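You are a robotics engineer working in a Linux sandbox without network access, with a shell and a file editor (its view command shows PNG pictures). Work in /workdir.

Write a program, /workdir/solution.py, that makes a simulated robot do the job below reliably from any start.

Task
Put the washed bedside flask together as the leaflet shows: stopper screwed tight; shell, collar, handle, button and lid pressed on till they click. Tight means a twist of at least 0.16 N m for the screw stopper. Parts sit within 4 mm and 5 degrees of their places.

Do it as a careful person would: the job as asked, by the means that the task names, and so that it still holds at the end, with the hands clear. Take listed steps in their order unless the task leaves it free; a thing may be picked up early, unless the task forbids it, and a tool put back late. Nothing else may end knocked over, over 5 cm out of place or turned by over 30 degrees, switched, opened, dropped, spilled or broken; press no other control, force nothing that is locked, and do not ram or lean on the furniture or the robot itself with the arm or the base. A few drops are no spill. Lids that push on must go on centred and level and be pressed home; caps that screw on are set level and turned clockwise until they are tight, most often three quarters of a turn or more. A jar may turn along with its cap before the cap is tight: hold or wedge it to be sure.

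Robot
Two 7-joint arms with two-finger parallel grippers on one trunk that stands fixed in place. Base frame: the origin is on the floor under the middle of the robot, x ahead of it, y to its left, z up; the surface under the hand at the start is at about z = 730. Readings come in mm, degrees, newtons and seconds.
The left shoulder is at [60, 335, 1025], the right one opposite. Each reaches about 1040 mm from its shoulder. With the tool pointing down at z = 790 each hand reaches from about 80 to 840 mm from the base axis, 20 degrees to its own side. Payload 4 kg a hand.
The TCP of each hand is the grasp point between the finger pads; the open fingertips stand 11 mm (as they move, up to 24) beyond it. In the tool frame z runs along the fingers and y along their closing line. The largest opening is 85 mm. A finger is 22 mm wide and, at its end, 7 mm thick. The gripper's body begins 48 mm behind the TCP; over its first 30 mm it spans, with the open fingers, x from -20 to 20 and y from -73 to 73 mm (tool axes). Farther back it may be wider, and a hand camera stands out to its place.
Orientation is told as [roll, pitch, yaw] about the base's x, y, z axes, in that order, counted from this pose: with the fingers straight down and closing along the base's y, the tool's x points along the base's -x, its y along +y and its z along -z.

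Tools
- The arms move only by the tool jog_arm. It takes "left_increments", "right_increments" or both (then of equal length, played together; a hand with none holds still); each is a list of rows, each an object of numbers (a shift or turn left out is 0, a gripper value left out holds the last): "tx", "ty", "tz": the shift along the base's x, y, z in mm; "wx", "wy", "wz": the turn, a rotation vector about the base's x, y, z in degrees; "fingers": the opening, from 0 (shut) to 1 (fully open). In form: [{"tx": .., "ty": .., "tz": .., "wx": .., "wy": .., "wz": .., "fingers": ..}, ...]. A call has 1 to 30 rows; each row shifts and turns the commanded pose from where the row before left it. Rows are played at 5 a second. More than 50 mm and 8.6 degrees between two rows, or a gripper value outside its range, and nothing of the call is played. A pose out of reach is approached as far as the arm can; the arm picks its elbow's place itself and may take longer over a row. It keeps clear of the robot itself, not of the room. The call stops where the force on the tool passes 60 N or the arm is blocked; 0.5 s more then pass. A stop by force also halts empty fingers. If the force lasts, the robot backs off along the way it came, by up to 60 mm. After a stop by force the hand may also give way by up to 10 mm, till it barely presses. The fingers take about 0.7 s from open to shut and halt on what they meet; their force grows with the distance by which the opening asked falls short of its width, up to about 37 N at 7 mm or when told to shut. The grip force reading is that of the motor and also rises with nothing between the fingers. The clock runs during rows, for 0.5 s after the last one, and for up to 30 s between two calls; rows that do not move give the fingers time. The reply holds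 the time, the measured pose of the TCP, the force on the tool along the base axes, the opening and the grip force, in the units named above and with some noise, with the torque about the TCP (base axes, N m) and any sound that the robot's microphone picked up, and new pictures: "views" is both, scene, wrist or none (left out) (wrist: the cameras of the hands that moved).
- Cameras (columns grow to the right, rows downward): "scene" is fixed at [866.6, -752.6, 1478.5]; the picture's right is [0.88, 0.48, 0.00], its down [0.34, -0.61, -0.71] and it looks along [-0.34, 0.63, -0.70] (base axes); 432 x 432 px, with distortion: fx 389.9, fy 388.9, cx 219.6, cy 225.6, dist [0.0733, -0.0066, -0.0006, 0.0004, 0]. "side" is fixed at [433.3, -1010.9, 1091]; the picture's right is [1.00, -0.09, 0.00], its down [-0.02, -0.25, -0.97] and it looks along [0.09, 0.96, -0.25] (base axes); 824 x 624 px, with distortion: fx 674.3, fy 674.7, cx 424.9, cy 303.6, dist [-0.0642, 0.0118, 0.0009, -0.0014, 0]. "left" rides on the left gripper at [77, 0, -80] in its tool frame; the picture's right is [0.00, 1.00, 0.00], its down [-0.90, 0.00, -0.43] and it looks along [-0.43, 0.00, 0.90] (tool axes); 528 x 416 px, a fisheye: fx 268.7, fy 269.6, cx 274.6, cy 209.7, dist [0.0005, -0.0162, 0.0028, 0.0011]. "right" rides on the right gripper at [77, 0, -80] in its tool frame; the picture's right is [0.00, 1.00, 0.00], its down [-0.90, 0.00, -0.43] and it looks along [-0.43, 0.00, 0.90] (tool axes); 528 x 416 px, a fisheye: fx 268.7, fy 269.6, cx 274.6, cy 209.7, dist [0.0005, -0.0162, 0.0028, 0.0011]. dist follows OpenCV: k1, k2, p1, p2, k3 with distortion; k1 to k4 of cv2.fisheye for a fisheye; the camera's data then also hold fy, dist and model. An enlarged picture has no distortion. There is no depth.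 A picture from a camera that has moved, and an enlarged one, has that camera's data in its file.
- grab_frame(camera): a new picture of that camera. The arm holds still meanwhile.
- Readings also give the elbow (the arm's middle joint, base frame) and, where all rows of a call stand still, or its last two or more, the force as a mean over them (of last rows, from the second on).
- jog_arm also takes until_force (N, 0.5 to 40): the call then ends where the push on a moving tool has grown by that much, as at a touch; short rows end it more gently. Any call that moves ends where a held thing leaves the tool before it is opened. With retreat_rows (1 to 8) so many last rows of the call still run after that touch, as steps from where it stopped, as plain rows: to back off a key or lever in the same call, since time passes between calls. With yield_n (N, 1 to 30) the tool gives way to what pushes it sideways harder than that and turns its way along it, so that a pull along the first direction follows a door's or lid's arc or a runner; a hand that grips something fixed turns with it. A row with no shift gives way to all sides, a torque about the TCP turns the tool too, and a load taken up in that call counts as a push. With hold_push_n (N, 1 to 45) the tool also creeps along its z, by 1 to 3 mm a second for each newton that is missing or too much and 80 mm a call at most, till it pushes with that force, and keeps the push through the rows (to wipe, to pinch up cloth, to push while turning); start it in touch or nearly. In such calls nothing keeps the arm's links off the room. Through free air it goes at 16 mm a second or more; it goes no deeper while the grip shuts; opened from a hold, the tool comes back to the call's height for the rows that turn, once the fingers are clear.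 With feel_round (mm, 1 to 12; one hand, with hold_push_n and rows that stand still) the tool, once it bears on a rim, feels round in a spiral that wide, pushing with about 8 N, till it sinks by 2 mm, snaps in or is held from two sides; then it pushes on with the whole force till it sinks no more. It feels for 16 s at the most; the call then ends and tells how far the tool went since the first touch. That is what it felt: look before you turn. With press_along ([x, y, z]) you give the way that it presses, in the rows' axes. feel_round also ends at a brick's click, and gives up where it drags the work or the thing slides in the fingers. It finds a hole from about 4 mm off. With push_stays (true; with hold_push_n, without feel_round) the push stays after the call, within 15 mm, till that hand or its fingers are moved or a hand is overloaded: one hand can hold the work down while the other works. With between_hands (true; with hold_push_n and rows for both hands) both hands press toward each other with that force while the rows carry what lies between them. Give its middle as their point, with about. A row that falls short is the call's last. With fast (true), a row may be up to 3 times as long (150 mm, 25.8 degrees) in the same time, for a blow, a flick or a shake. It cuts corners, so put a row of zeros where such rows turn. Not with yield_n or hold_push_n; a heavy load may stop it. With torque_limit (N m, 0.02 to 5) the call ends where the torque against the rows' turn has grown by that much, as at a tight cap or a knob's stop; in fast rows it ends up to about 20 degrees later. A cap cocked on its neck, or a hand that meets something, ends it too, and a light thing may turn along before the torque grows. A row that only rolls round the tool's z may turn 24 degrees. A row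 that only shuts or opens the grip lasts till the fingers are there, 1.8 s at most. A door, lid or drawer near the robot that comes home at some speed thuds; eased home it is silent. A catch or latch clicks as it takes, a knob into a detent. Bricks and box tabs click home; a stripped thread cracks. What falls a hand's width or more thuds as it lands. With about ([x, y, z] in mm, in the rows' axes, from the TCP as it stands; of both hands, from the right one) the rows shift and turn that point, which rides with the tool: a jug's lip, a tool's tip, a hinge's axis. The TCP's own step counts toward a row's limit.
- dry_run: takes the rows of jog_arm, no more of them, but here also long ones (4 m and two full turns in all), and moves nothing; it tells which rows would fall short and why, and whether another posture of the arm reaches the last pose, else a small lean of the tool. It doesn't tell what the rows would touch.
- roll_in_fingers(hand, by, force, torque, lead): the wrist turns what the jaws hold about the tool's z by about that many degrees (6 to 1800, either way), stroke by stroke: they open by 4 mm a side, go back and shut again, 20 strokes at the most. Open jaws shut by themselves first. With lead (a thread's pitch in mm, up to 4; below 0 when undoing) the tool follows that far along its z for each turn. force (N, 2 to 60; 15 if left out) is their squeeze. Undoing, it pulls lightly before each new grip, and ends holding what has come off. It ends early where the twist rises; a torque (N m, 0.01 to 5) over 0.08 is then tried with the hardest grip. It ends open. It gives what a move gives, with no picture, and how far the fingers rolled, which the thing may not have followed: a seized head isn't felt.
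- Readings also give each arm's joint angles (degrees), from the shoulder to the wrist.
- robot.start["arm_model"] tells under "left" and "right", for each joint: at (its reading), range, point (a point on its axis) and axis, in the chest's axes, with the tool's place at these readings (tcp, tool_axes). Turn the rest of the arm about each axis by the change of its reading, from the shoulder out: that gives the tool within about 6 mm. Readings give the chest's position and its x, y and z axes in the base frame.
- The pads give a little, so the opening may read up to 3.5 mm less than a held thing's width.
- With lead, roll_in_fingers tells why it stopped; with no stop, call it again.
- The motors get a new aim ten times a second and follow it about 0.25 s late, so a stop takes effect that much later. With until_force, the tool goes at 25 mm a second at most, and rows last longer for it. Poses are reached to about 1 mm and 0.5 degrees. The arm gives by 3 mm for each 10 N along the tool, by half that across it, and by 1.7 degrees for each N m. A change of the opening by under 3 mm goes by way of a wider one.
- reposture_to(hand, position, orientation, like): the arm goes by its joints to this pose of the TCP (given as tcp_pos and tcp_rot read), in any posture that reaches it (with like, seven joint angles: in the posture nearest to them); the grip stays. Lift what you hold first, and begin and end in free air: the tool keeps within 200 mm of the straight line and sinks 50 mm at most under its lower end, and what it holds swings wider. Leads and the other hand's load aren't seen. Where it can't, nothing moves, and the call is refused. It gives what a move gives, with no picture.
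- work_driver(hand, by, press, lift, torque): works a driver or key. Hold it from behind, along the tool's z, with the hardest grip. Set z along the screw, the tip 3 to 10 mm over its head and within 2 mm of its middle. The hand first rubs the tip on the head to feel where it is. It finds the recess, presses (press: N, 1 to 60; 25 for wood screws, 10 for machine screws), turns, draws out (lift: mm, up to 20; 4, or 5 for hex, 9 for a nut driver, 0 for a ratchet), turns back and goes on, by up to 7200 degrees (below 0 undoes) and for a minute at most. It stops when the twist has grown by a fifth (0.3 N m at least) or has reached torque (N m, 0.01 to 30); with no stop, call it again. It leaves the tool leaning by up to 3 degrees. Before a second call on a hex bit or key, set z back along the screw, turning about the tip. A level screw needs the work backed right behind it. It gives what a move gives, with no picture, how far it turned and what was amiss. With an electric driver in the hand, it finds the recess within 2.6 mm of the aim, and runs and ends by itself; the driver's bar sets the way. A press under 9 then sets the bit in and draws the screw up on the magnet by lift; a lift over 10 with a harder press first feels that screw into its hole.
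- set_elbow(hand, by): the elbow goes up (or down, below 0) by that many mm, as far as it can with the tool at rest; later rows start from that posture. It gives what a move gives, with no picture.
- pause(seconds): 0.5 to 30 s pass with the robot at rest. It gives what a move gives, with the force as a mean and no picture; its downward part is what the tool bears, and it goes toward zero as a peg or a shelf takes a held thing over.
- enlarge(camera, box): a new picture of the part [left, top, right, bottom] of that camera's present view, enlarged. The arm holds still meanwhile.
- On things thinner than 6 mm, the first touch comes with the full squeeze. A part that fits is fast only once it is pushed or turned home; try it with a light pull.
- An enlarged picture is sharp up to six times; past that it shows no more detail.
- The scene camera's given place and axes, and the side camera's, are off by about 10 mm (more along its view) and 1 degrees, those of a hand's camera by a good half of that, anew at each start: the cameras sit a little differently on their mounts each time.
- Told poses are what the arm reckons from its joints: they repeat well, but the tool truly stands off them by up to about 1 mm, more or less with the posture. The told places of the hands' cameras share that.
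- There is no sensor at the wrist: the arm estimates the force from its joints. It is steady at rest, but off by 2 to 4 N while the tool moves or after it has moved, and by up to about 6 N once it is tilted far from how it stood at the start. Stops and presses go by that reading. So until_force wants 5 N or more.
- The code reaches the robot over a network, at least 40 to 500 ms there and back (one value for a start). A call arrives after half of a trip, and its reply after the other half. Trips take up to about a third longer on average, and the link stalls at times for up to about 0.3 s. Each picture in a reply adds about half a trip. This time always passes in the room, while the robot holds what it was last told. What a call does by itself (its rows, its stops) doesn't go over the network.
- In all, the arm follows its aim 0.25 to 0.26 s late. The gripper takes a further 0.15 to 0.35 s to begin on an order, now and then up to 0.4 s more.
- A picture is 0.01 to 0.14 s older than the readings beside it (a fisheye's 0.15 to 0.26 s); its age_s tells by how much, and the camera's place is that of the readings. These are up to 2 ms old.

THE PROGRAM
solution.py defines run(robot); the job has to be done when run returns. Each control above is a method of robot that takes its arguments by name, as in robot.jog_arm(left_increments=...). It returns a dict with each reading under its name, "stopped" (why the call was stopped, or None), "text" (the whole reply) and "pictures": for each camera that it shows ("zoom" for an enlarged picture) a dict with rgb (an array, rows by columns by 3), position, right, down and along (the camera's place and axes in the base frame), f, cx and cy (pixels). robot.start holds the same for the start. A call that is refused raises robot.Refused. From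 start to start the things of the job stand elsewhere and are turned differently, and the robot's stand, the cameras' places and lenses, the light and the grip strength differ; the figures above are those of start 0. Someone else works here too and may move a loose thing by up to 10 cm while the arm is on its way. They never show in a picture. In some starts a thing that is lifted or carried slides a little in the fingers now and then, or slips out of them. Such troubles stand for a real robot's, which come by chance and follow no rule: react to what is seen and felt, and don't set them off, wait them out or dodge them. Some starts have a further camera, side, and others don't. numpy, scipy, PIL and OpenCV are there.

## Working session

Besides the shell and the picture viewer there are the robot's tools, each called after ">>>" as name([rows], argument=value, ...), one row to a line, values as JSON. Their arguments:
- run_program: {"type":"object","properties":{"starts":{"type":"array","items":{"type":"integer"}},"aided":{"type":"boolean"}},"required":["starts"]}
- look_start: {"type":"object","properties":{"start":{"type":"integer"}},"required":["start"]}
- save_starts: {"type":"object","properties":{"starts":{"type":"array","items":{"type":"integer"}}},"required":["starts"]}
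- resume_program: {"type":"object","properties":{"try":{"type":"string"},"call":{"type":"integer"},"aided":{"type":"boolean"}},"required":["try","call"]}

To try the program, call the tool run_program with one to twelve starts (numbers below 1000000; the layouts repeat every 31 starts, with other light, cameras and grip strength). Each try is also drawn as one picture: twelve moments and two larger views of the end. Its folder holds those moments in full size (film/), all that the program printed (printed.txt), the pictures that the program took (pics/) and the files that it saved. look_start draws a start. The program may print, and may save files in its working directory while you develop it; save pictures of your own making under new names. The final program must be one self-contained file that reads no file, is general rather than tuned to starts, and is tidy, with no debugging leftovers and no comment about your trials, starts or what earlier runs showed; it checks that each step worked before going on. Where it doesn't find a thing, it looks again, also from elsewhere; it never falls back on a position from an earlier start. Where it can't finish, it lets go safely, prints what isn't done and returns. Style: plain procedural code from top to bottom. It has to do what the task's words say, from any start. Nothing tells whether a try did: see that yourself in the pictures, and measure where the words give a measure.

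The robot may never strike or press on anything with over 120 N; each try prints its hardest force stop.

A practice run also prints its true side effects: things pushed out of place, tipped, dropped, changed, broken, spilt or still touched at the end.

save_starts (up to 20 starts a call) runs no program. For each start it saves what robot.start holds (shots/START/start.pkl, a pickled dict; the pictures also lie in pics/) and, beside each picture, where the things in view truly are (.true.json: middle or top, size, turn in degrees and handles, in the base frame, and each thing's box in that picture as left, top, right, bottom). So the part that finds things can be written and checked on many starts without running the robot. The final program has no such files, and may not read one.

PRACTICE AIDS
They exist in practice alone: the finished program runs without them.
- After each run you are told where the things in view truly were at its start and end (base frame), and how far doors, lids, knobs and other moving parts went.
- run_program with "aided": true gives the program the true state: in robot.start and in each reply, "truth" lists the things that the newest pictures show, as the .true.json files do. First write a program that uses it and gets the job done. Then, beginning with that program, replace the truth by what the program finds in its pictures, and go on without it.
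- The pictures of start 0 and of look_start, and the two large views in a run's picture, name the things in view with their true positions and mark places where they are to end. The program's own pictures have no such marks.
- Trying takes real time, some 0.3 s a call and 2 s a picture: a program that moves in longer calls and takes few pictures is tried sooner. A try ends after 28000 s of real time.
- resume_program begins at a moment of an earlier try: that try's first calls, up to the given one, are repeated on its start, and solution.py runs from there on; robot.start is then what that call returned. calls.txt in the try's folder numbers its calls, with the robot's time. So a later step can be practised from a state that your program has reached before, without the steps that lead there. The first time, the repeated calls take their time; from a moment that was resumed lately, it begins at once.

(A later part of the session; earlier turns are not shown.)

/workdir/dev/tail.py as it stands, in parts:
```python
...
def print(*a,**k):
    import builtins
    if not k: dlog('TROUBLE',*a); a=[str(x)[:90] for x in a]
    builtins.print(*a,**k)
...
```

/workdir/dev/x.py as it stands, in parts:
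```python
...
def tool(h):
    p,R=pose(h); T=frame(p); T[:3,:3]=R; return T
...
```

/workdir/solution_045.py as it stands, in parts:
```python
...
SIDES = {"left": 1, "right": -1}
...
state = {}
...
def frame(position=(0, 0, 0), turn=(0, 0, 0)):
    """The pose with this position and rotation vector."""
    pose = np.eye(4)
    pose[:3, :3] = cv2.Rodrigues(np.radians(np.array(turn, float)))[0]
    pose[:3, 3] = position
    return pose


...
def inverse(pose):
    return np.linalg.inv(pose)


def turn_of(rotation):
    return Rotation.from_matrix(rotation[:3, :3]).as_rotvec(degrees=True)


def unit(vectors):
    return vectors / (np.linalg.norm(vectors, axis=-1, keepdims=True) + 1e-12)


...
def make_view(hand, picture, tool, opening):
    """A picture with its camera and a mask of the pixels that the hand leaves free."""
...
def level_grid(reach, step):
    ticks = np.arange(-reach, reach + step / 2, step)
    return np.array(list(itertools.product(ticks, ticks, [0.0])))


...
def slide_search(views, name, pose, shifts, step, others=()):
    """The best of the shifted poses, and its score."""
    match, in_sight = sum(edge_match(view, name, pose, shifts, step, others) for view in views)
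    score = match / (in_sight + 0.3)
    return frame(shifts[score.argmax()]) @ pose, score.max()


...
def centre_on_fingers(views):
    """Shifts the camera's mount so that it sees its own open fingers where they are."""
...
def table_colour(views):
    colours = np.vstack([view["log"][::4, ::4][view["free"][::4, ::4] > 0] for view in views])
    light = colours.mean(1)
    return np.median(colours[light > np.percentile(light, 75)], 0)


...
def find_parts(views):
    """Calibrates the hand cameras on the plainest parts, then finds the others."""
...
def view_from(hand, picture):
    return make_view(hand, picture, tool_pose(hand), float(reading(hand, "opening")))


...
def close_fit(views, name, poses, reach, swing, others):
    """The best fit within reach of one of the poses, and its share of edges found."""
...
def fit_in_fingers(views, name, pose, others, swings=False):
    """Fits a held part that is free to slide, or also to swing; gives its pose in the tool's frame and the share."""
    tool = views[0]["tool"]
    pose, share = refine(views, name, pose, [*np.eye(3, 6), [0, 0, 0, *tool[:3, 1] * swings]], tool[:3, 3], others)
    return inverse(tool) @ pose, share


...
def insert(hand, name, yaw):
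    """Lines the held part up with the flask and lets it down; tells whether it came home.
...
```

View /tmp/h176.png

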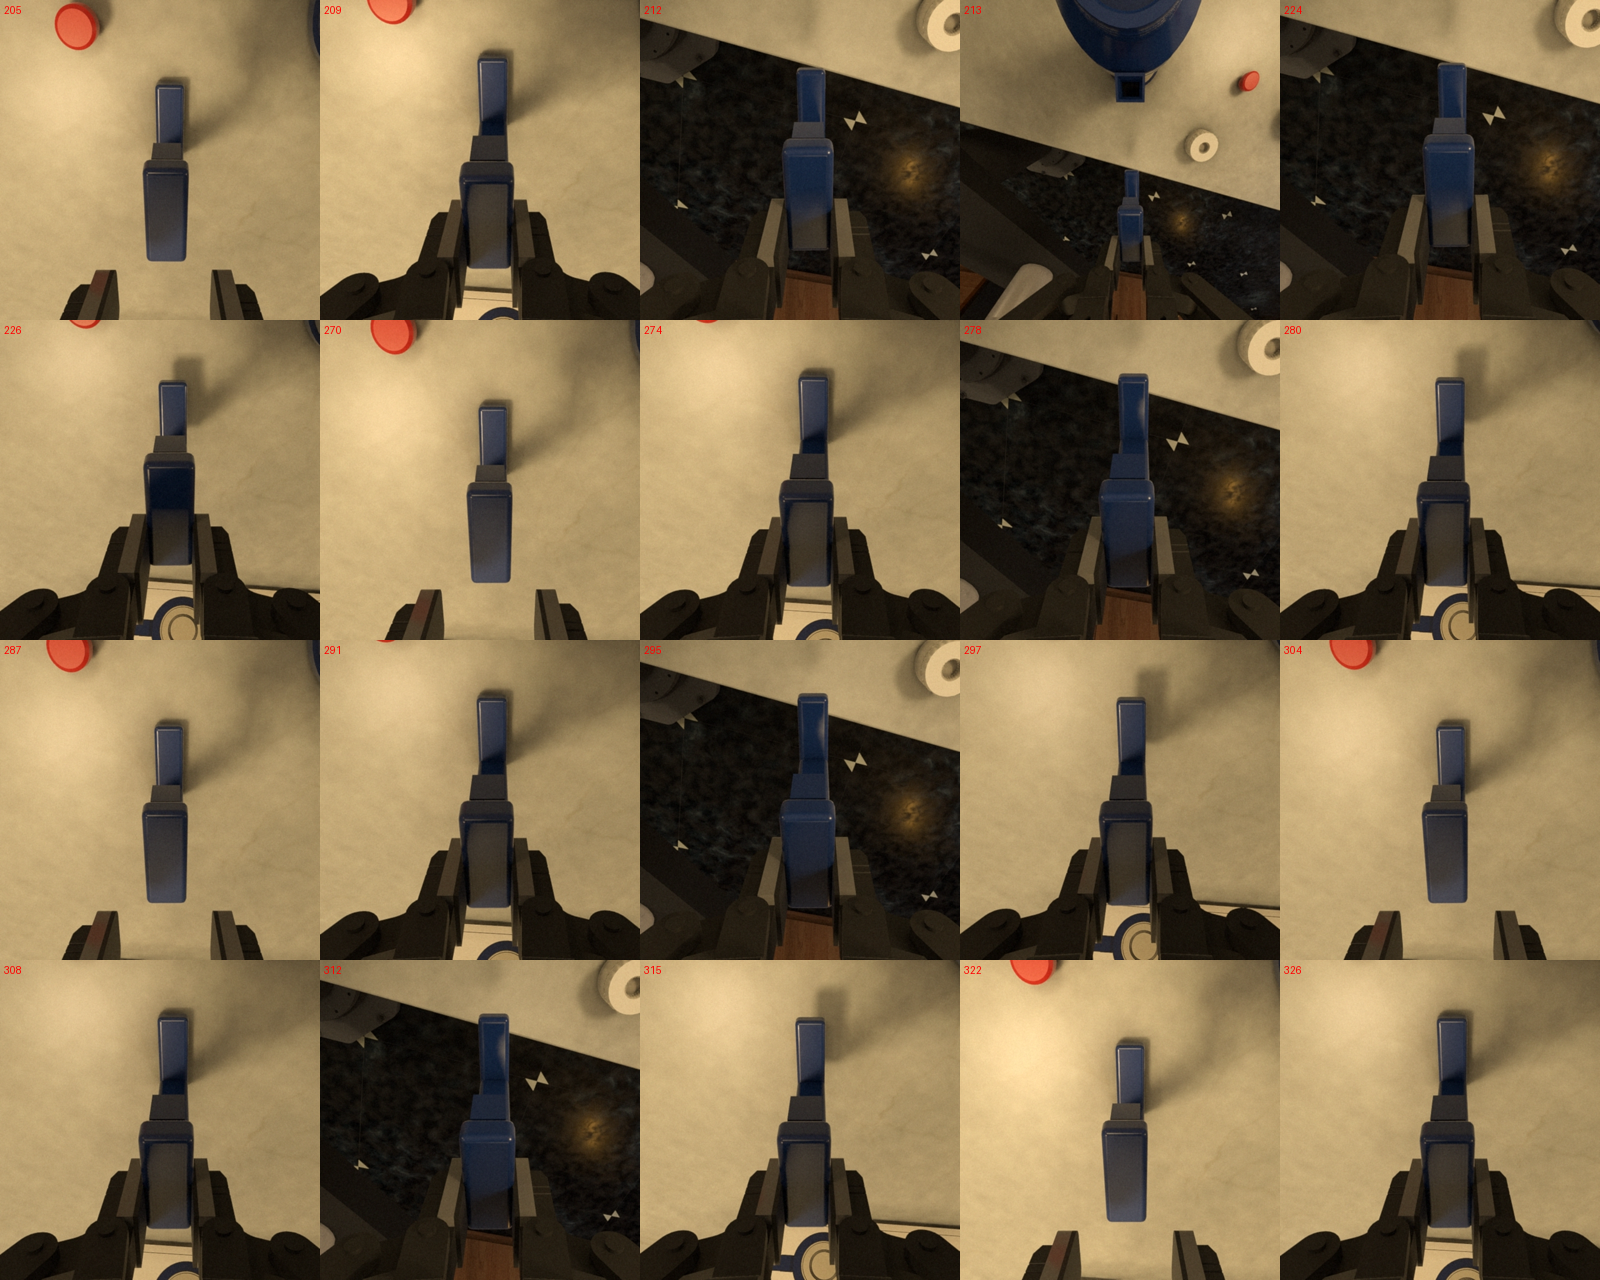

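```bash
cd /workdir; sed -n 690,705p solution.py; sed -n 768,984p solution.py; sed -n 1240,1303p solution.py; sed -n 1085,1098p solution.py; sed -n 1134,1158p solution.py
```

```text
def table_colour(views):
    colours = np.vstack([view["log"][::4, ::4][view["free"][::4, ::4] > 0] for view in views])
    light = colours.mean(1)
    return np.median(colours[light > np.percentile(light, 75)], 0)


def colour_match(views, name, pose):
    """How well the colour along the outline suits the part, from 0.3 to 1."""
    edges = [(view, seen_edges(view, name, pose)[1]) for view in views]
    colours = [sample(view["log"], pixels) - state["white"][view["hand"]] for view, pixels in edges]
    red, green, blue = np.vstack([np.zeros(3), *colours]).mean(0)
    shades = np.outer(np.linspace(0.5, 1.8, 27), TINTS.get(name, (0.01, -0.01)))
    miss = np.linalg.norm(shades - [red - green, blue - green], axis=1).min()
    return 0.3 + 0.7 * np.exp(-(max(0, miss - 0.04) / 0.06) ** 2)




def find_obstacles(views, places):
    """A map of how high other things than the parts stand on the table."""
    edges = agreed_edges(views)
    points, weights = edges[:, :3], edges[:, 3]
    votes = np.zeros(len(points))
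    for view in views:
        pixels = project(view, points)
        seen = ndimage.map_coordinates(view["free"], pixels.T[::-1], order=0) > 0
        cells = tuple(pixels[seen].round().astype(int).T[::-1])
        best = np.zeros(view["free"].shape)
        np.maximum.at(best, cells, weights[seen])
        votes[seen] += np.where(weights[seen] > 0.92 * ndimage.maximum_filter(best, 3)[cells], 1, -1.5)
    keep = (votes > 0) & (points[:, 2] > TABLE + 10) & (points[:, 0] > 240)
    for name, pose in places.items():
        keep &= gap_to(name, pose, points) > np.where(points[:, 2] > TABLE + 25, 16, 35)
    heights = np.zeros(np.multiply(TILES, TILE // STEP))
    np.maximum.at(heights, tuple(((points[keep] - CORNER)[:, :2] // STEP).astype(int).T), points[keep, 2] - TABLE)
    clusters = ndimage.label(ndimage.binary_dilation(heights, iterations=2))[0]
    return heights * (np.bincount(clusters.ravel(), heights.ravel() > 0) >= 14)[clusters]


def map_room():
    """Maps the distance from all but the parts. What lies far from them counts as blocked."""
    cells = np.dstack(np.indices(state["heights"].shape)) * STEP + CORNER[:2]
    for name, pose in state["places"].items():
        middle = middle_of(name, pose)
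        state["heights"][gap_to(name, pose, np.insert(cells, 2, middle[2], axis=2)) < 12] = 0
        state["known"].append(middle[:2])
    inside = cv2.fillConvexPoly(np.zeros(cells.shape[:2], np.uint8),
                                cv2.convexHull(np.int32((state["known"] - CORNER[:2])[:, ::-1] / STEP)), 1)
    unknown = STEP * ndimage.distance_transform_edt(1 - inside) > 160
    tops = np.where(unknown, 1000, ndimage.grey_closing(state["heights"], 5))
    levels = np.arange(0, 400, STEP, dtype=np.float32)
    beside = [STEP * cv2.distanceTransform(np.uint8(tops <= level), cv2.DIST_L2, cv2.DIST_MASK_PRECISE)
              for level in levels]
    state["room"] = np.empty((*tops.shape, len(levels)), np.float16)
    for index, height in enumerate(levels):
        squares = (gap ** 2 + (height - level) ** 2 for gap, level in zip(beside, levels[:index + 1]))
        state["room"][..., index] = np.sqrt(functools.reduce(np.minimum, squares, 1e6)) - STEP


# ---------------------------------------------------------------- planning

def arm_posture(hand, pose):
    """Joint angles, elbow and wrist of the arm when it holds this pose with its elbow up."""
    wrist = apply(pose, [0, 0, -TOOL_LENGTH])
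    span = wrist - SHOULDERS[hand]
    length = np.linalg.norm(span)
    at_shoulder, at_wrist = (np.degrees(np.arccos(np.clip((a * a + length ** 2 - b * b) / (2 * a * length), -1, 1)))
                             for a, b in ((UPPER_ARM, FOREARM), (FOREARM, UPPER_ARM)))
    pitch, bend = np.degrees(np.arccos(span[2] / length)) - at_shoulder, at_shoulder + at_wrist
    upper_arm = frame(SHOULDERS[hand], (0, 0, heading(span))) @ frame(turn=(0, pitch, 0))
    local = (upper_arm @ frame(turn=(0, bend, 0)))[:3, :3].T @ pose[:3, :3]
    side = SIDES[hand]
    joints = [-side * heading(span), pitch, 0, bend, side * heading(local[:, 2]),
              np.degrees(np.arccos(np.clip(local[2, 2], -1, 1))), -side * heading(local[2])]
    return np.array(joints), apply(upper_arm, [0, 0, UPPER_ARM]), wrist


def within_limits(hand, pose):
    (_, pitch, _, bend, roll, flex, _), _, wrist = arm_posture(hand, pose)
    return pitch > -8 and 10 < bend < 144 and abs(roll) < 160 and flex < 116 and wrist[0] > 130


def strain(hand, pose, spare=0.0):
    """How awkward the pose is for the arm; infinite when less than spare is left to one of its limits."""
    (_, pitch, _, bend, roll, flex, spin), _, wrist = arm_posture(hand, pose)
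    across = max(-SIDES[hand] * wrist[1], -SIDES[hand] * pose[1, 3])
    if spare > min(pitch + 2, bend - 17, 141 - bend, 135 - abs(roll), flex - 12, 113 - flex, 163 - abs(spin),
                   295 - across, wrist[0] - 160):
        return np.inf
    excess = [40 - bend, bend - 120, 10 - pitch, abs(roll) - 110, 30 - flex, (abs(spin) - 110) / 2, across - 220,
              (240 - wrist[0]) / 2]
    excess += [150 - np.linalg.norm(wrist - place) for place in state["shunned"][hand]]
    return np.clip(excess, 0, None).sum() / 30


@functools.cache
def hand_points(opening):
    """Points on the fingers, the palm and the cameras, in the tool's frame."""
    blocks = [(-30, -38, -170, 30, 38, -70), (-38, -25, -170, 38, 25, -85), (-55, -20, -122, -30, 20, -85),
              (38, -22, -115, 100, 22, -76), (38, -45, -168, 77, 45, -138)]
    grids = [list(itertools.product(*np.linspace(block[:3], block[3:], 4).T)) for block in blocks]
    return np.vstack([*[link[::3] if index > 3 else link for index, link in enumerate(finger_links(opening))], *grids])


def arm_points(hand, pose, opening):
    """Points of the hand and of the arm's middle line, with the thickness around each."""
    _, elbow, wrist = arm_posture(hand, pose)
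    outside = apply(pose, hand_points(round(opening)))
    middle = np.vstack([np.linspace(apply(pose, [0, 0, -190]), wrist, 5), np.linspace(wrist, elbow, 9)])
    return np.vstack([np.insert(outside, 3, 0, axis=1), np.insert(middle, 3, 52, axis=1)])


def clearance(points, skip):
    """Distances of the points from the room and from the parts not skipped, where that is under 120."""
    cells = np.clip(np.round((points - CORNER) / STEP), 0, np.subtract(state["room"].shape, 1)).astype(int)
    gaps = state["room"][tuple(cells.T)].astype(float)
    low, high = points[:, :2].min(0) - 180, points[:, :2].max(0) + 180
    for name, pose in state["places"].items():
        if name not in skip and (lying(pose) or np.all((pose[:2, 3] > low) & (pose[:2, 3] < high))):
            gaps = np.minimum(gaps, gap_to(name, pose, points, upright(pose)))
    return gaps


def over_table(pose, width):
    """Tells whether the whole hand stays above the table, on a part of this width and a little more open."""
    points = np.vstack([hand_points(round(width)), hand_points(min(85, round(width + 14)))])
    return np.all(points @ pose[2, :3] + pose[2, 3] > TABLE + np.where(points[:, 2] < -25, 7, 1.2))


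def pose_cost(hand, pose, opening, skip, rise=0.0):
    """The cost of holding this pose and of rising from it."""
    if not over_table(pose, opening - 16):
        return np.inf
    cost = max(strain(hand, pose, 5), strain(hand, lifted(pose, rise), 3))
    if cost == np.inf:
        return cost
    points = arm_points(hand, pose, opening)
    gap = np.min(clearance(points[:, :3], skip) - points[:, 3])
    above_tips = apply(inverse(pose), points[:, :3])[:, 2] < -25
    gap = min(gap, np.min((points[:, 2] - points[:, 3])[above_tips]) - TABLE)
    return cost + max(0, 25 - gap) ** 2 / 100 if gap > 4 else np.inf


def loose_parts():
    return [name for name in PARTS if name not in state["built"] + [held for held, _ in state["held"].values()]]


def carry_height():
    """The height at which a load passes over all loose parts."""
    return 22 + max([40] + [HEIGHTS[name] for name in loose_parts()])


def headroom(points):
    """How far the points are above the loose parts near them, which someone may have moved."""
    tops = np.full(len(points), TABLE + 25)
    for name in loose_parts():
        place = state["places"].get(name)
        near = place is None or np.hypot(*(points - middle_of(name, place)).T[:2]) < 100 + RADII[name]
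        tops = np.maximum(tops, near * (TABLE + HEIGHTS[name]))
    return np.min(points[:, 2] - tops)


def inland(point):
    """How far the point lies inside the stretch of table that the parts stood on."""
    return cv2.pointPolygonTest(state["table"], (float(point[0]), float(point[1])), True)


def load_points(hand, opening):
    """Points on what the hand holds, or else its fingertips' middle, in the tool's frame."""
    name, in_hand = state["held"].get(hand, (None, None))
    return apply(in_hand, hull_points(name)) if name else np.array([[0, 0, finger_reach(opening)]])


def room_for(hand, pose, opening):
    """The least distance of the arm and its load from anything."""
    load = np.insert(apply(pose, load_points(hand, opening)), 3, 0, axis=1)
    points = np.vstack([arm_points(hand, pose, opening), load])
    return np.min(clearance(points[:, :3], state["held"].get(hand, [])[:1]) - points[:, 3])


def cheapest_path(first, last, step_cost, estimate):
    """The cheapest path through a grid that never goes back along its first axis; None if there is none."""
    steps = [step for step in itertools.product((0, 1), (-1, 0, 1), (-1, 0, 1)) if any(step)]
    queue, done = [(0, 0, [first])], set()
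    while queue:
        _, cost, path = heapq.heappop(queue)
        if path[-1] == last:
            return path
        if path[-1] not in done:
            done.add(path[-1])
            for node in {tuple(map(sum, zip(path[-1], step))) for step in steps} - done:
                total = cost + step_cost(path[-1], node)
                if total < np.inf:
                    heapq.heappush(queue, (total + estimate(node), total, [*path, node]))
    return None


def route(hand, start, end, opening):
    """Poses of a clear way from start to end, over or around things. A load is kept low over the table."""
    outside = np.vstack([hand_points(round(opening))[::5], load_points(hand, opening)])
    burden = 0.5 * (hand in state["held"])
    line = [start, *way(hand, start, lifted(end, (start - end)[2, 3]), 25 if burden else 34)[:-1], end]
    heights = [apply(pose, outside)[:, 2].min() - TABLE - 12 for pose in line]
    first, last = ((index, 0, math.ceil(heights[index] / 25)) for index in (0, len(line) - 1))
    sideways, least = unit(np.cross([0, 0, 1], (end - start)[:3, 3])), min(3, 2 * room_for(hand, start, opening) - 1)

    @functools.cache
    def pose_at(along, aside, level):
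        return frame(25 * aside * sideways) @ lifted(line[along], 25 * level - heights[along])

    @functools.cache
    def in_reach(along, aside, level):
        in_grid = along < len(line) and abs(aside) < 8 and 0 <= level < 22
        return in_grid and within_limits(hand, pose_at(along, aside, level))

    @functools.cache
    def risk(node):
        pose = pose_at(*node)
        room = room_for(hand, pose, opening)
        crowding = (max(0, 25 - room) / 4) ** 2
        crowding += np.clip(6 - headroom(apply(pose, outside)) / 2, 0, 2.5 if burden else 100)
        brink = np.clip(10 - inland(pose[:3, 3]), 0, 80) / 20 if burden else 0
        return crowding + brink + min(strain(hand, pose), 6) if room > least else np.inf

    def step_cost(a, b):
        if not (b == last or in_reach(*b)) or math.dist(pose_at(*a)[:3, 3], pose_at(*b)[:3, 3]) > 48:
            return np.inf
        return math.dist(a, b) * (1 + burden * b[2] + (max(risk(a), risk(b)) if a[:2] != b[:2] else 0))

    path = cheapest_path(first, last, step_cost, lambda node: math.dist(node, last) * (1.2 + 3 * burden))
    return path and [*(pose_at(*node) for node in path), end]


def out_of_reach(hand, pose, reason):
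    """Notes a pose that later plans should shun, and gives the error to raise."""
    state["shunned"][hand].append(arm_posture(hand, pose)[2])
    return RuntimeError(reason)


def go_to(hand, pose, pace=20.0):
    """Moves the tool straight to the pose, and checks that it got there."""
    for _ in range(2):
        stopped = move(hand, pose, pace, rest=2)
        if stopped:
            raise RuntimeError(stopped)
        if np.linalg.norm((tool_pose(hand) - pose)[:3, 3]) < 1.8:
            return
    raise out_of_reach(hand, pose, "the arm does not reach its aim")


def raise_elbow(hand):
    sag = arm_posture(hand, tool_pose(hand))[1][2] - reading(hand, "elbow")[2]
    if sag > 8:
        call("set_elbow", hand=hand, by=float(sag))


def travel(hand, pose, opening=None):
    """Takes the tool to the pose along a clear way."""
    poses = route(hand, tool_pose(hand), pose, opening or float(reading(hand, "opening")))
    if poses is None:
        raise out_of_reach(hand, pose, "there is no clear way")
    stopped = play(hand, poses, opening, rest=2)
    if stopped:
        raise RuntimeError(stopped)
    raise_elbow(hand)
    if np.linalg.norm((tool_pose(hand) - pose)[:3, 3]) > 8:
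        go_to(hand, pose)


def park(hand):
    if np.linalg.norm(tool_pose(hand)[:3, 3] - PARKING[hand]) > 20:
        spin = np.clip(lean_and_spin(hand, tool_pose(hand))[1], -130, 130)
        travel(hand, hand_pose(PARKING[hand], bearing(hand, PARKING[hand]) + 180 + spin))


def work_with(hand):
    park("left" if hand == "right" else "right")
    state["working"] = hand


def advance(hand, pose, pace, force):
    """Moves the tool gently to the pose; tells whether it got there without touching anything."""
    state["sounds"] = []
    for _ in range(6):
        before = tool_pose(hand)
        stopped = move(hand, pose, pace, until_force=force)
        if not stopped:
            return True
        progress = (tool_pose(hand) - before)[:3, 3] @ unit((pose - before)[:3, 3])
        if state["sounds"] or progress < 0.5 + pace / 2:
            break
    return False


def set_fingers(hand, opening):
    play(hand, [], min(opening, 85), rest=3)

def seat_pose(name, target, yaw=0):
    """Where the part goes on the flask, given the pose of the part that it is lined up with."""
    height = TABLE + SEATS[name][0] + THREAD_DEPTH * (name == "stopper")
    if name == "handle":
        return frame((*target[:2, 3], height), (0, 0, heading(target[:, 0]))) @ frame((HANDLE_OFFSET, 0, 0))
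    return frame((*target[:2, 3], height), (0, 0, yaw))


def entry_height(name):
    """How far above its seat the part is clear of what it goes into."""
    top = max(state["places"][each][2, 3] + HEIGHTS[each] for each in state["built"])
    return 23 if name == "handle" else top + 6 - seat_pose(name, np.eye(4))[2, 3]


def later_cost(collar):
    """With the collar in this pose: the cost of fastening, of fitting the handle, and of its being in the way."""
    stand, state["places"]["collar"] = state["places"]["collar"], collar
    cost = plan_fastening("collar", "shell")[0] + plan_fastening("lid", "collar")[0]
    if cost < np.inf:
        seat, grips = seat_pose("handle", collar), standing_grips("handle", True)
        costs = [extra + pose_cost(hand, lifted(seat @ grip, 20), 30, ["handle"], 70) + REGRIP_COST
                 for hand in SIDES for extra, grip, _ in grips]
        if "handle" in state["places"]:
            costs.append(plan_move("handle", grips, [(0, seat, 70)])[0])
        gaps = [np.linalg.norm((seat - place)[:2, 3]) for name, place in state["places"].items() if name in PARTS[-4:]]
        cost += min(costs) + (110 - min([110, *gaps])) / 15
    state["places"]["collar"] = stand
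    return cost


def flask_goals(name):
    target = state["places"][SEATS[name][1]]
    if name == "handle":
        return [(0, seat_pose(name, target), 70)]
    seats = [seat_pose(name, target, yaw) for yaw in range(0, 360, 15)]
    return [(later_cost(seat) if name == "collar" else 0, seat, entry_height(name) + 10) for seat in seats]


def spot_costs(name, spots):
```

```bash
cd /workdir; cat > /tmp/rep.py <<'P'
import sys,json,pickle,numpy as np
sys.path.insert(0,'/workdir')
import solution_045 as S
from solution_045 import *
from PIL import Image
np.set_printoptions(precision=2,suppress=True,linewidth=200)
D='runs/047_start176/pics/'
state.update(mount={h:np.eye(4) for h in SIDES},places={},held={},built=[],white={})
cam=frame([77,0,-80],turn_of(np.column_stack([[0,1,0],[-0.9023,0,-0.4311],[-0.4311,0,0.9023]])))
def view(n):
    j=json.load(open(f'{D}{n:03d}_zoom.json')); j['rgb']=np.array(Image.open(f'{D}{n:03d}_zoom.png').convert('RGB'))
    told=frame(j['position'],turn_of(np.column_stack([j[k] for k in('right','down','along')])))
    return make_view('left',j,told@inverse(cam),16.5)
for a,bs in [(209,[212,224,226]),(274,[278,280]),(291,[295,297]),(308,[312,315]),(326,[330,332])]:
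    v=view(a); t=v['tool']
    best=max((close_fit([v],'handle',[frame([*(t[:2,3]+d*unit(t[:2,0])),730],(0,0,46))],8,0,[]) for d in (-12,0,12)),key=lambda f:f[1])
    first,fs=fit_in_fingers([v],'handle',best[0],[])
    print(a,'gripped',best[0][:3,3],round(best[1],2),round(fs,2))
    for b in bs:
        w=view(b); tool=w['tool']; views=[w]
        shifts=level_grid(14,1)[:,[0,2,1]]@tool[:3,:3].T
        gs=[tool@first,slide_search(views,'handle',tool@first,shifts,1.2,[])[0]]
        fits=[fit_in_fingers(views,'handle',g,[],s) for g in gs for s in (False,True)]
        print('  ',b,tool[:3,3],[(round(s/fs,2),round(np.linalg.norm((p-first)@[0,0,116,1]),1),round(np.linalg.norm(turn_of(p@inverse(first))),1)) for p,s in fits])
P
python /tmp/rep.py | sed 's/np.float64//g'
```

```text
209 gripped [677.68 -96.26 730.  ] 0.4 0.39
   212 [ 470.35 -189.41  970.49] [((0.69), (2.3), (0.0)), ((0.76), (2.0), (0.8)), ((0.92), (16.0), (0.0)), ((0.94), (15.1), (2.1))]
   224 [ 472.21 -188.85  969.98] [((0.59), (3.0), (0.0)), ((0.76), (2.5), (0.8)), ((0.96), (16.1), (0.0)), ((0.98), (15.3), (1.6))]
   226 [677.66 -86.15 883.08] [((0.61), (2.6), (0.0)), ((0.67), (2.4), (0.8)), ((1.08), (19.4), (0.0)), ((1.15), (20.8), (0.4))]
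274 gripped [683.28 -88.44 730.  ] 0.42 0.42
   278 [ 471.99 -187.29  969.73] [((0.82), (1.6), (0.0)), ((0.82), (0.4), (0.8)), ((0.67), (8.1), (0.0)), ((0.99), (10.5), (0.4))]
   280 [689.89 -74.86 879.05] [((1.01), (5.4), (0.0)), ((0.96), (5.8), (0.5)), ((0.93), (8.0), (0.0)), ((1.08), (6.2), (0.7))]
291 gripped [687.28 -84.97 730.  ] 0.5 0.53
   295 [ 473.62 -187.1   970.68] [((0.85), (0.5), (0.0)), ((0.86), (0.4), (0.0)), ((0.92), (7.5), (0.0)), ((0.95), (7.2), (0.3))]
   297 [690.55 -74.62 878.48] [((0.96), (0.9), (0.0)), ((0.94), (1.0), (0.0)), ((1.0), (8.4), (0.0)), ((1.01), (8.5), (0.2))]
308 gripped [690.69 -83.08 730.  ] 0.43 0.42
   312 [ 472.56 -186.74  970.08] [((0.98), (1.9), (0.0)), ((1.14), (1.6), (0.7)), ((1.41), (9.0), (0.0)), ((1.41), (8.7), (0.3))]
   315 [691.67 -74.92 879.88] [((0.94), (0.2), (0.0)), ((1.17), (5.3), (1.1)), ((1.48), (9.7), (0.0)), ((1.5), (9.6), (0.0))]
326 gripped [691.75 -82.33 730.  ] 0.47 0.48
   330 [ 472.77 -187.01  970.51] [((0.83), (1.4), (0.0)), ((0.95), (1.3), (0.8)), ((1.21), (8.8), (0.0)), ((1.21), (8.6), (0.3))]
   332 [692.71 -74.24 879.33] [((0.66), (3.0), (0.0)), ((0.71), (2.2), (0.7)), ((1.32), (15.8), (0.0)), ((1.09), (13.8), (1.7))]
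```

```bash
cd /workdir; sed -n 630,690p solution.py; sed -n 728,748p solution.py; sed -n 1385,1432p solution.py; cat runs/047_start176/pics/000_left.json; echo; cat runs/047_start176/pics/006_left.json; python - <<'P'
import json,numpy as np
print(json.load(open('/workdir/start0/pics/000_left.json')))
P
ls -d runs/*/views.pkl | wc -l; ls -d runs/04[0-4]*/views.pkl | head -50
```

```text
    return [(score[i, j], frame(CORNER + [(i + 0.5) * STEP, (j + 0.5) * STEP, 0]) @ rest) for i, j in peaks]


def adjust_mounts(sightings, places, reach, search=0):
    """One step of fitting the cameras' mounts and the parts' places together.

    A sighting is a view and a part's name, or a view and the finger pads. With search, each part is
    first looked for that far around its place."""
    columns = {key: 6 * index for index, key in enumerate([*SIDES, *places])}
    rows = []
    for view, name in sightings:
        pose = found = places.get(name, view["tool"])
        if search and name in places:
            found, score = slide_search([view], name, pose, level_grid(search, 2), 2)
            if score < 0.12:
                continue
        points, pixels, normals = seen_edges(view, name, found)
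        if len(points) < 8:
            continue
        scale = pixels_per_mm(view, points.mean(0))
        offsets, weights = find_edges(view, pixels, normals, max(min(reach, 1.5) * scale, 1.0))
        points += pose[:3, 3] - found[:3, 3]
        expected = project(view, points)
        jacobian = np.zeros((len(points), 6 * len(columns)))
        for index, twist in enumerate(0.1 * np.eye(6)):
            camera = camera_pose(view) @ frame(twist[:3], twist[3:])
            jacobian[:, columns[view["hand"]] + index] = ((project(view, points, camera) - expected) * normals).sum(1)
            if name in places and index in table_freedoms(name, pose):
                shifted = project(view, apply(moved(np.eye(4), twist, pose[:3, 3]), points))
                jacobian[:, columns[name] + index] = ((shifted - expected) * normals).sum(1)
        offsets += ((pixels - expected) * normals).sum(1)
        window = max(reach * scale, 0.7)
        rows.append(np.column_stack([10 * jacobian / window, offsets / window, weights]))
    rows = np.vstack(rows)
    step = solve_robustly(rows[:, :-2], rows[:, -2], rows[:, -1], 1.2, np.full(6 * len(columns), 0.02 / reach ** 2))
    for key, first in columns.items():
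        twist = step[first:first + 6]
        if key in SIDES:
            state["mount"][key] = state["mount"][key] @ frame(twist[:3], twist[3:])
        else:
            places[key] = moved(places[key], twist, places[key][:3, 3])


def table_freedoms(name, pose):
    return [0, 1, 5] if name in BOXES or lying(pose) else [0, 1]


def unmasked(view):
    return {**view, "free": np.ones_like(view["free"]), "fields": {}}


def centre_on_fingers(views):
    """Shifts the camera's mount so that it sees its own open fingers where they are."""
    hand, ticks = views[0]["hand"], np.arange(-21, 21.1, 1.4)
    shifts = np.array(list(itertools.product(ticks, repeat=3)))
    match = sum(edge_match(unmasked(view), "fingers", view["tool"], shifts @ camera_pose(view)[:3, :3].T, 1.4)[0]
                for view in views)
    state["mount"][hand] = state["mount"][hand] @ frame(-shifts[match.argmax()])


def table_colour(views):


def find_parts(views):
    """Calibrates the hand cameras on the plainest parts, then finds the others."""
    fingers = [(unmasked(view), "fingers") for view in views if view["opening"] > 84]
    places = {name: table_fits(views, name, rests(name), STEP, 1)[0][0]
              for name in ("foot", "shell", "collar", "strainer")}
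    for reach, search in ((5, 8), (2, 4), (1.2, 0)):
        adjust_mounts([*itertools.product(views, places), *fingers], places, reach, search)
    fits = [(score, name, pose) for name in PARTS
            for pose, score in table_fits(views, name, rests(name), count=3 if name in places else 10)]
    places = {}
    for score, name, pose in sorted(fits, key=lambda fit: -fit[0]):
        if score > 0.17 and name not in places and unoccupied(name, pose, places):
            places[name] = pose
    for reach in (1.5, 1.0, 0.7, 0.5):
        adjust_mounts([*itertools.product(views, places), *fingers], places, reach)
    return places


def agreed_edges(views):
def look_over_table():
    """Pictures of the whole table, from both hands."""
    views = []
    for hand, side in SIDES.items():
        work_with(hand)
        for x, y, z, spin, tilt in OUTLOOKS[::1 if reading(hand, "joint angles")[6] > 0 else -1]:
            position = np.array([x, side * y, z])
            with contextlib.suppress(RuntimeError):
                travel(hand, hand_pose(position, bearing(hand, position) + 180 + side * spin, tilt), 85)
                views.append(wide_view(hand))
    return views


def look_around(point, distance, look):
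    """Pictures of a place from three sides, taken by the nearer hand."""
    hand, views = min(SIDES, key=lambda each: abs(np.linalg.norm((point - SHOULDERS[each])[:2]) - 500)), []
    work_with(hand)
    for spin in (-80, 0, 80)[::1 if lean_and_spin(hand, tool_pose(hand))[1] < 0 else -1]:
        for farther, lean in itertools.product((0, 70, 140), (5, 20, 35, 50, -15)):
            pose = backed(hand_pose(point, bearing(hand, point) + 180, lean), distance + farther)
            pose = pose @ frame(turn=(0, 0, -spin))
            if strain(hand, pose, 3) < np.inf and room_for(hand, pose, 85) > 25:
                travel(hand, pose, 85)
                views.append(look(hand))
                break
    return views


def survey():
    """Calibrates the hand cameras and maps the parts and all else on the table."""
    views = [view_from(hand, state["robot"].start["pictures"][hand]) for hand in SIDES]
    state["first view"] = dict(zip(SIDES, views))
    for hand, side in SIDES.items():
        play(hand, [tool_pose(hand) @ frame(turn=(0, 0, -20 * side * np.sign(reading(hand, "joint angles")[6])))])
    views += look_over_table()
    for hand in SIDES:
        own = [view for view in views if view["hand"] == hand and view["opening"] > 84]
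        state["white"][hand] = table_colour(own)
        centre_on_fingers(own)
    views = [make_view(view["hand"], view["lens"], view["tool"], view["opening"]) for view in views]
    state["places"] = find_parts(views)
    state["table"] = cv2.convexHull(np.float32([pose[:2, 3] for pose in state["places"].values()]))
    state["heights"] = find_obstacles(views, state["places"])
    state["known"] = [place[hand][:2] for place in (SHOULDERS, PARKING) for hand in SIDES]
    state["known"] += [view["tool"][:2, 3] - [60, 0] for view in views]
    map_room()


{"position": [363.8, 133.3, 1121.4], "right": [-0.0008, 1.0, 0.0001], "down": [0.9025, 0.0007, 0.4308], "along": [0.4308, 0.0006, -0.9025], "f": 268.7, "cx": 274.6, "cy": 209.7, "fy": 269.6, "dist": [0.0005, -0.0162, 0.0028, 0.0011], "model": "fisheye", "age_s": 0.208}
{"position": [383.1, 59.6, 1199.7], "right": [-0.0091, 1.0, -0.0032], "down": [0.9015, 0.0096, 0.4326], "along": [0.4326, 0.001, -0.9016], "f": 268.7, "cx": 274.6, "cy": 209.7, "fy": 269.6, "dist": [0.0005, -0.0162, 0.0028, 0.0011], "model": "fisheye", "age_s": 0.203}{'position': [441.8, 160.8, 1050.4], 'right': [0.0001, 1.0, -0.0002], 'down': [0.9037, 0.0001, 0.4282], 'along': [0.4282, -0.0002, -0.9037], 'f': 268.7, 'cx': 274.6, 'cy': 209.7, 'fy': 269.6, 'dist': [0.0005, -0.0162, 0.0028, 0.0011], 'model': 'fisheye', 'age_s': 0.204}
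123
runs/040_start108/views.pkl
runs/040_start119/views.pkl
runs/040_start120/views.pkl
runs/040_start121/views.pkl
runs/040_start122/views.pkl
runs/040_start123/views.pkl
runs/040_start125/views.pkl
runs/040_start126/views.pkl
runs/040_start127/views.pkl
runs/040_start128/views.pkl
runs/044_start154/views.pkl
runs/044_start157/views.pkl
```

>>> save_starts(starts=[176])

```text
shots/176: start.pkl, pics/000_scene.true.json, pics/000_right.true.json, pics/000_left.true.json, pics/000_side.true.json
```

```bash
cd /workdir; cat > /tmp/cal.py <<'P'
import sys,json,pickle,glob,numpy as np
sys.path.insert(0,'/workdir')
from solution_045 import *
from PIL import Image
np.set_printoptions(precision=2,suppress=True,linewidth=200)
D='runs/047_start176/pics/'
st=pickle.load(open('shots/176/start.pkl','rb'))
state.update(mount={h:np.eye(4) for h in SIDES},places={},held={},built=[],white={},readings=st)
first={h:view_from(h,st['pictures'][h]) for h in SIDES}
cam={h:inverse(first[h]['tool'])@first[h]['told'] for h in SIDES}
def view(f,h,op):
    j=json.load(open(f[:-3]+'json')); j['rgb']=np.array(Image.open(f).convert('RGB'))
    told=frame(j['position'],turn_of(np.column_stack([j[k] for k in('right','down','along')])))
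    return make_view(h,j,told@inverse(cam[h]),op)
views=[view(f,h,85.3) for h in SIDES for f in sorted(glob.glob(D+f'0[0-3]?_{h}.png'))]
for hand in SIDES:
    own=[v for v in views if v['hand']==hand]; state['white'][hand]=table_colour(own); centre_on_fingers(own)
views=[make_view(v['hand'],v['lens'],v['tool'],v['opening']) for v in views]
pl=find_parts(views)
for n,p in pl.items(): print(n,p[:2,3])
pickle.dump(dict(mount=state['mount'],white=state['white'],cam=cam,pl=pl),open('/tmp/cal176.pkl','wb'))
P
cat > /tmp/rep.py <<'P'
import sys,json,pickle,numpy as np
sys.path.insert(0,'/workdir')
from solution_045 import *
from PIL import Image
np.set_printoptions(precision=2,suppress=True,linewidth=200)
D='runs/047_start176/pics/'
C=pickle.load(open('/tmp/cal176.pkl','rb'))
state.update(mount=C['mount'],places={},held={},built=[],white=C['white'])
def view(n,h):
    j=json.load(open(f'{D}{n:03d}_zoom.json')); j['rgb']=np.array(Image.open(f'{D}{n:03d}_zoom.png').convert('RGB'))
    told=frame(j['position'],turn_of(np.column_stack([j[k] for k in('right','down','along')])))
    return make_view(h,j,told@inverse(C['cam'][h]),16.5)
for h in SIDES:
  print(h)
  for a,bs in [(209,[212,224,226]),(274,[278,280]),(291,[295,297]),(308,[312,315]),(326,[330,332])]:
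    v=view(a,h); t=v['tool']
    best=max((close_fit([v],'handle',[frame([*(t[:2,3]+d*unit(t[:2,0])),730],(0,0,46))],8,0,[]) for d in (-12,0,12)),key=lambda f:f[1])
    first,fs=fit_in_fingers([v],'handle',best[0],[])
    print(a,'gripped',best[0][:3,3],round(best[1],2),round(fs,2),'tilt',t[2,0])
    for b in bs:
        w=view(b,h); tool=w['tool']; views=[w]
        shifts=level_grid(14,1)[:,[0,2,1]]@tool[:3,:3].T
        gs=[tool@first,slide_search(views,'handle',tool@first,shifts,1.2,[])[0]]
        fits=[fit_in_fingers(views,'handle',g,[],s) for g in gs for s in (False,True)]
        print('  ',b,tool[:3,3],[(round(s/fs,2),round(np.linalg.norm((p-first)@[0,0,116,1]),1),round(np.linalg.norm(turn_of(p@inverse(first))),1)) for p,s in fits])
P
python /tmp/cal.py; python /tmp/rep.py | sed 's/np.float64//g'
```

```text
seal [384.89 -49.7 ]
stopper [ 587.31 -216.52]
foot [541.29 -61.12]
button [ 672.52 -167.09]
spacer [676.51  25.91]
cushion [ 662.82 -288.15]
strainer [492.79  83.77]
handle [674.24 -93.24]
lid [ 749.33 -250.47]
collar [821.93 -59.73]
shell [472.25 195.98]
liner [599.71  88.53]
left
209 gripped [675.85 -89.49 730.  ] 0.45 0.46 tilt -0.17589848481830783
   212 [ 470.58 -189.03  970.84] [((0.73), (7.5), (0.0)), ((0.79), (7.3), (0.7)), ((0.84), (15.1), (0.0)), ((0.92), (14.5), (1.3))]
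   224 [ 472.44 -188.47  970.34] [((0.59), (4.6), (0.0)), ((0.65), (4.7), (0.8)), ((0.92), (15.3), (0.0)), ((0.97), (14.8), (0.8))]
   226 [677.35 -86.46 883.43] [((0.63), (6.7), (0.0)), ((0.6), (5.5), (1.1)), ((1.1), (19.2), (0.0)), ((1.0), (13.4), (1.0))]
274 gripped [681.46 -81.74 730.  ] 0.44 0.47 tilt -0.17333254620866803
   278 [ 472.22 -186.92  970.08] [((0.88), (1.3), (0.0)), ((0.92), (0.5), (0.8)), ((0.9), (7.8), (0.0)), ((0.91), (7.9), (0.1))]
   280 [689.57 -75.16 879.41] [((0.95), (4.2), (0.0)), ((1.01), (4.6), (0.3)), ((1.13), (11.5), (0.0)), ((1.16), (11.1), (0.2))]
291 gripped [682.81 -80.89 730.  ] 0.41 0.43 tilt -0.17081365783004876
   295 [ 473.85 -186.73  971.03] [((0.85), (0.7), (0.0)), ((0.82), (1.4), (0.6)), ((1.21), (10.3), (0.0)), ((1.3), (9.6), (0.4))]
   297 [690.23 -74.92 878.83] [((1.03), (3.2), (0.0)), ((0.96), (3.4), (0.1)), ((1.09), (11.1), (0.0)), ((1.15), (10.7), (0.2))]
308 gripped [684.1  -80.95 730.  ] 0.45 0.45 tilt -0.17080139394697294
   312 [ 472.79 -186.37  970.44] [((0.86), (1.0), (0.0)), ((0.95), (0.8), (0.9)), ((0.91), (7.5), (0.0)), ((1.01), (9.8), (0.4))]
   315 [691.35 -75.22 880.23] [((1.01), (4.2), (0.0)), ((1.01), (4.4), (0.2)), ((1.27), (11.4), (0.0)), ((1.27), (11.0), (0.2))]
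326 gripped [685.3  -80.27 730.  ] 0.46 0.48 tilt -0.175878078656421
   330 [ 473.   -186.63  970.86] [((0.76), (1.2), (0.0)), ((0.84), (1.0), (0.6)), ((0.82), (5.7), (0.0)), ((1.12), (8.1), (0.4))]
   332 [692.4  -74.55 879.69] [((0.69), (8.7), (0.0)), ((0.65), (6.7), (0.7)), ((0.66), (9.0), (0.0)), ((0.73), (10.2), (1.7))]
right
209 gripped [674.71 -91.33 730.  ] 0.69 0.67 tilt -0.1753274525719472
   212 [ 470.41 -189.32  969.84] [((0.55), (1.8), (0.0)), ((0.55), (1.5), (0.2)), ((0.46), (7.2), (0.0)), ((0.53), (7.8), (1.9))]
   224 [ 472.28 -188.77  969.34] [((0.54), (2.3), (0.0)), ((0.55), (2.1), (0.2)), ((0.42), (7.2), (0.0)), ((0.44), (7.8), (1.8))]
   226 [677.58 -86.22 882.43] [((0.54), (5.4), (0.0)), ((0.53), (5.2), (0.1)), ((0.55), (8.7), (0.0)), ((0.57), (8.3), (0.7))]
274 gripped [680.51 -83.38 730.  ] 0.73 0.7 tilt -0.1727586057093394
   278 [ 472.05 -187.21  969.08] [((1.02), (3.4), (0.0)), ((1.06), (3.6), (0.2)), ((1.02), (3.4), (0.0)), ((1.06), (3.6), (0.2))]
   280 [689.81 -74.94 878.41] [((1.04), (2.0), (0.0)), ((1.1), (1.1), (0.7)), ((1.04), (2.0), (0.0)), ((1.1), (1.1), (0.7))]
291 gripped [681.72 -82.72 730.  ] 0.62 0.59 tilt -0.17024038887947499
   295 [ 473.68 -187.02  970.03] [((1.07), (3.5), (0.0)), ((1.07), (3.7), (0.1)), ((1.07), (3.5), (0.0)), ((1.07), (3.7), (0.1))]
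   297 [690.47 -74.69 877.83] [((1.15), (0.1), (0.0)), ((1.27), (1.4), (0.8)), ((1.19), (2.2), (0.0)), ((1.27), (1.4), (0.8))]
308 gripped [683.08 -82.71 730.  ] 0.75 0.76 tilt -0.1702273265656953
   312 [ 472.62 -186.65  969.43] [((0.89), (3.1), (0.0)), ((0.94), (3.4), (0.2)), ((0.89), (3.1), (0.0)), ((0.94), (3.4), (0.2))]
   315 [691.59 -74.99 879.23] [((0.98), (1.8), (0.0)), ((1.03), (1.0), (0.7)), ((0.98), (1.8), (0.0)), ((1.03), (1.0), (0.7))]
326 gripped [684.12 -82.18 730.  ] 0.71 0.68 tilt -0.1753087202447833
   330 [ 472.83 -186.92  969.86] [((0.98), (3.4), (0.0)), ((0.98), (3.7), (0.2)), ((0.98), (3.4), (0.0)), ((0.99), (3.7), (0.2))]
   332 [692.63 -74.32 878.68] [((0.74), (3.4), (0.0)), ((0.76), (3.4), (0.0)), ((0.8), (4.1), (0.0)), ((0.84), (4.7), (1.8))]
```

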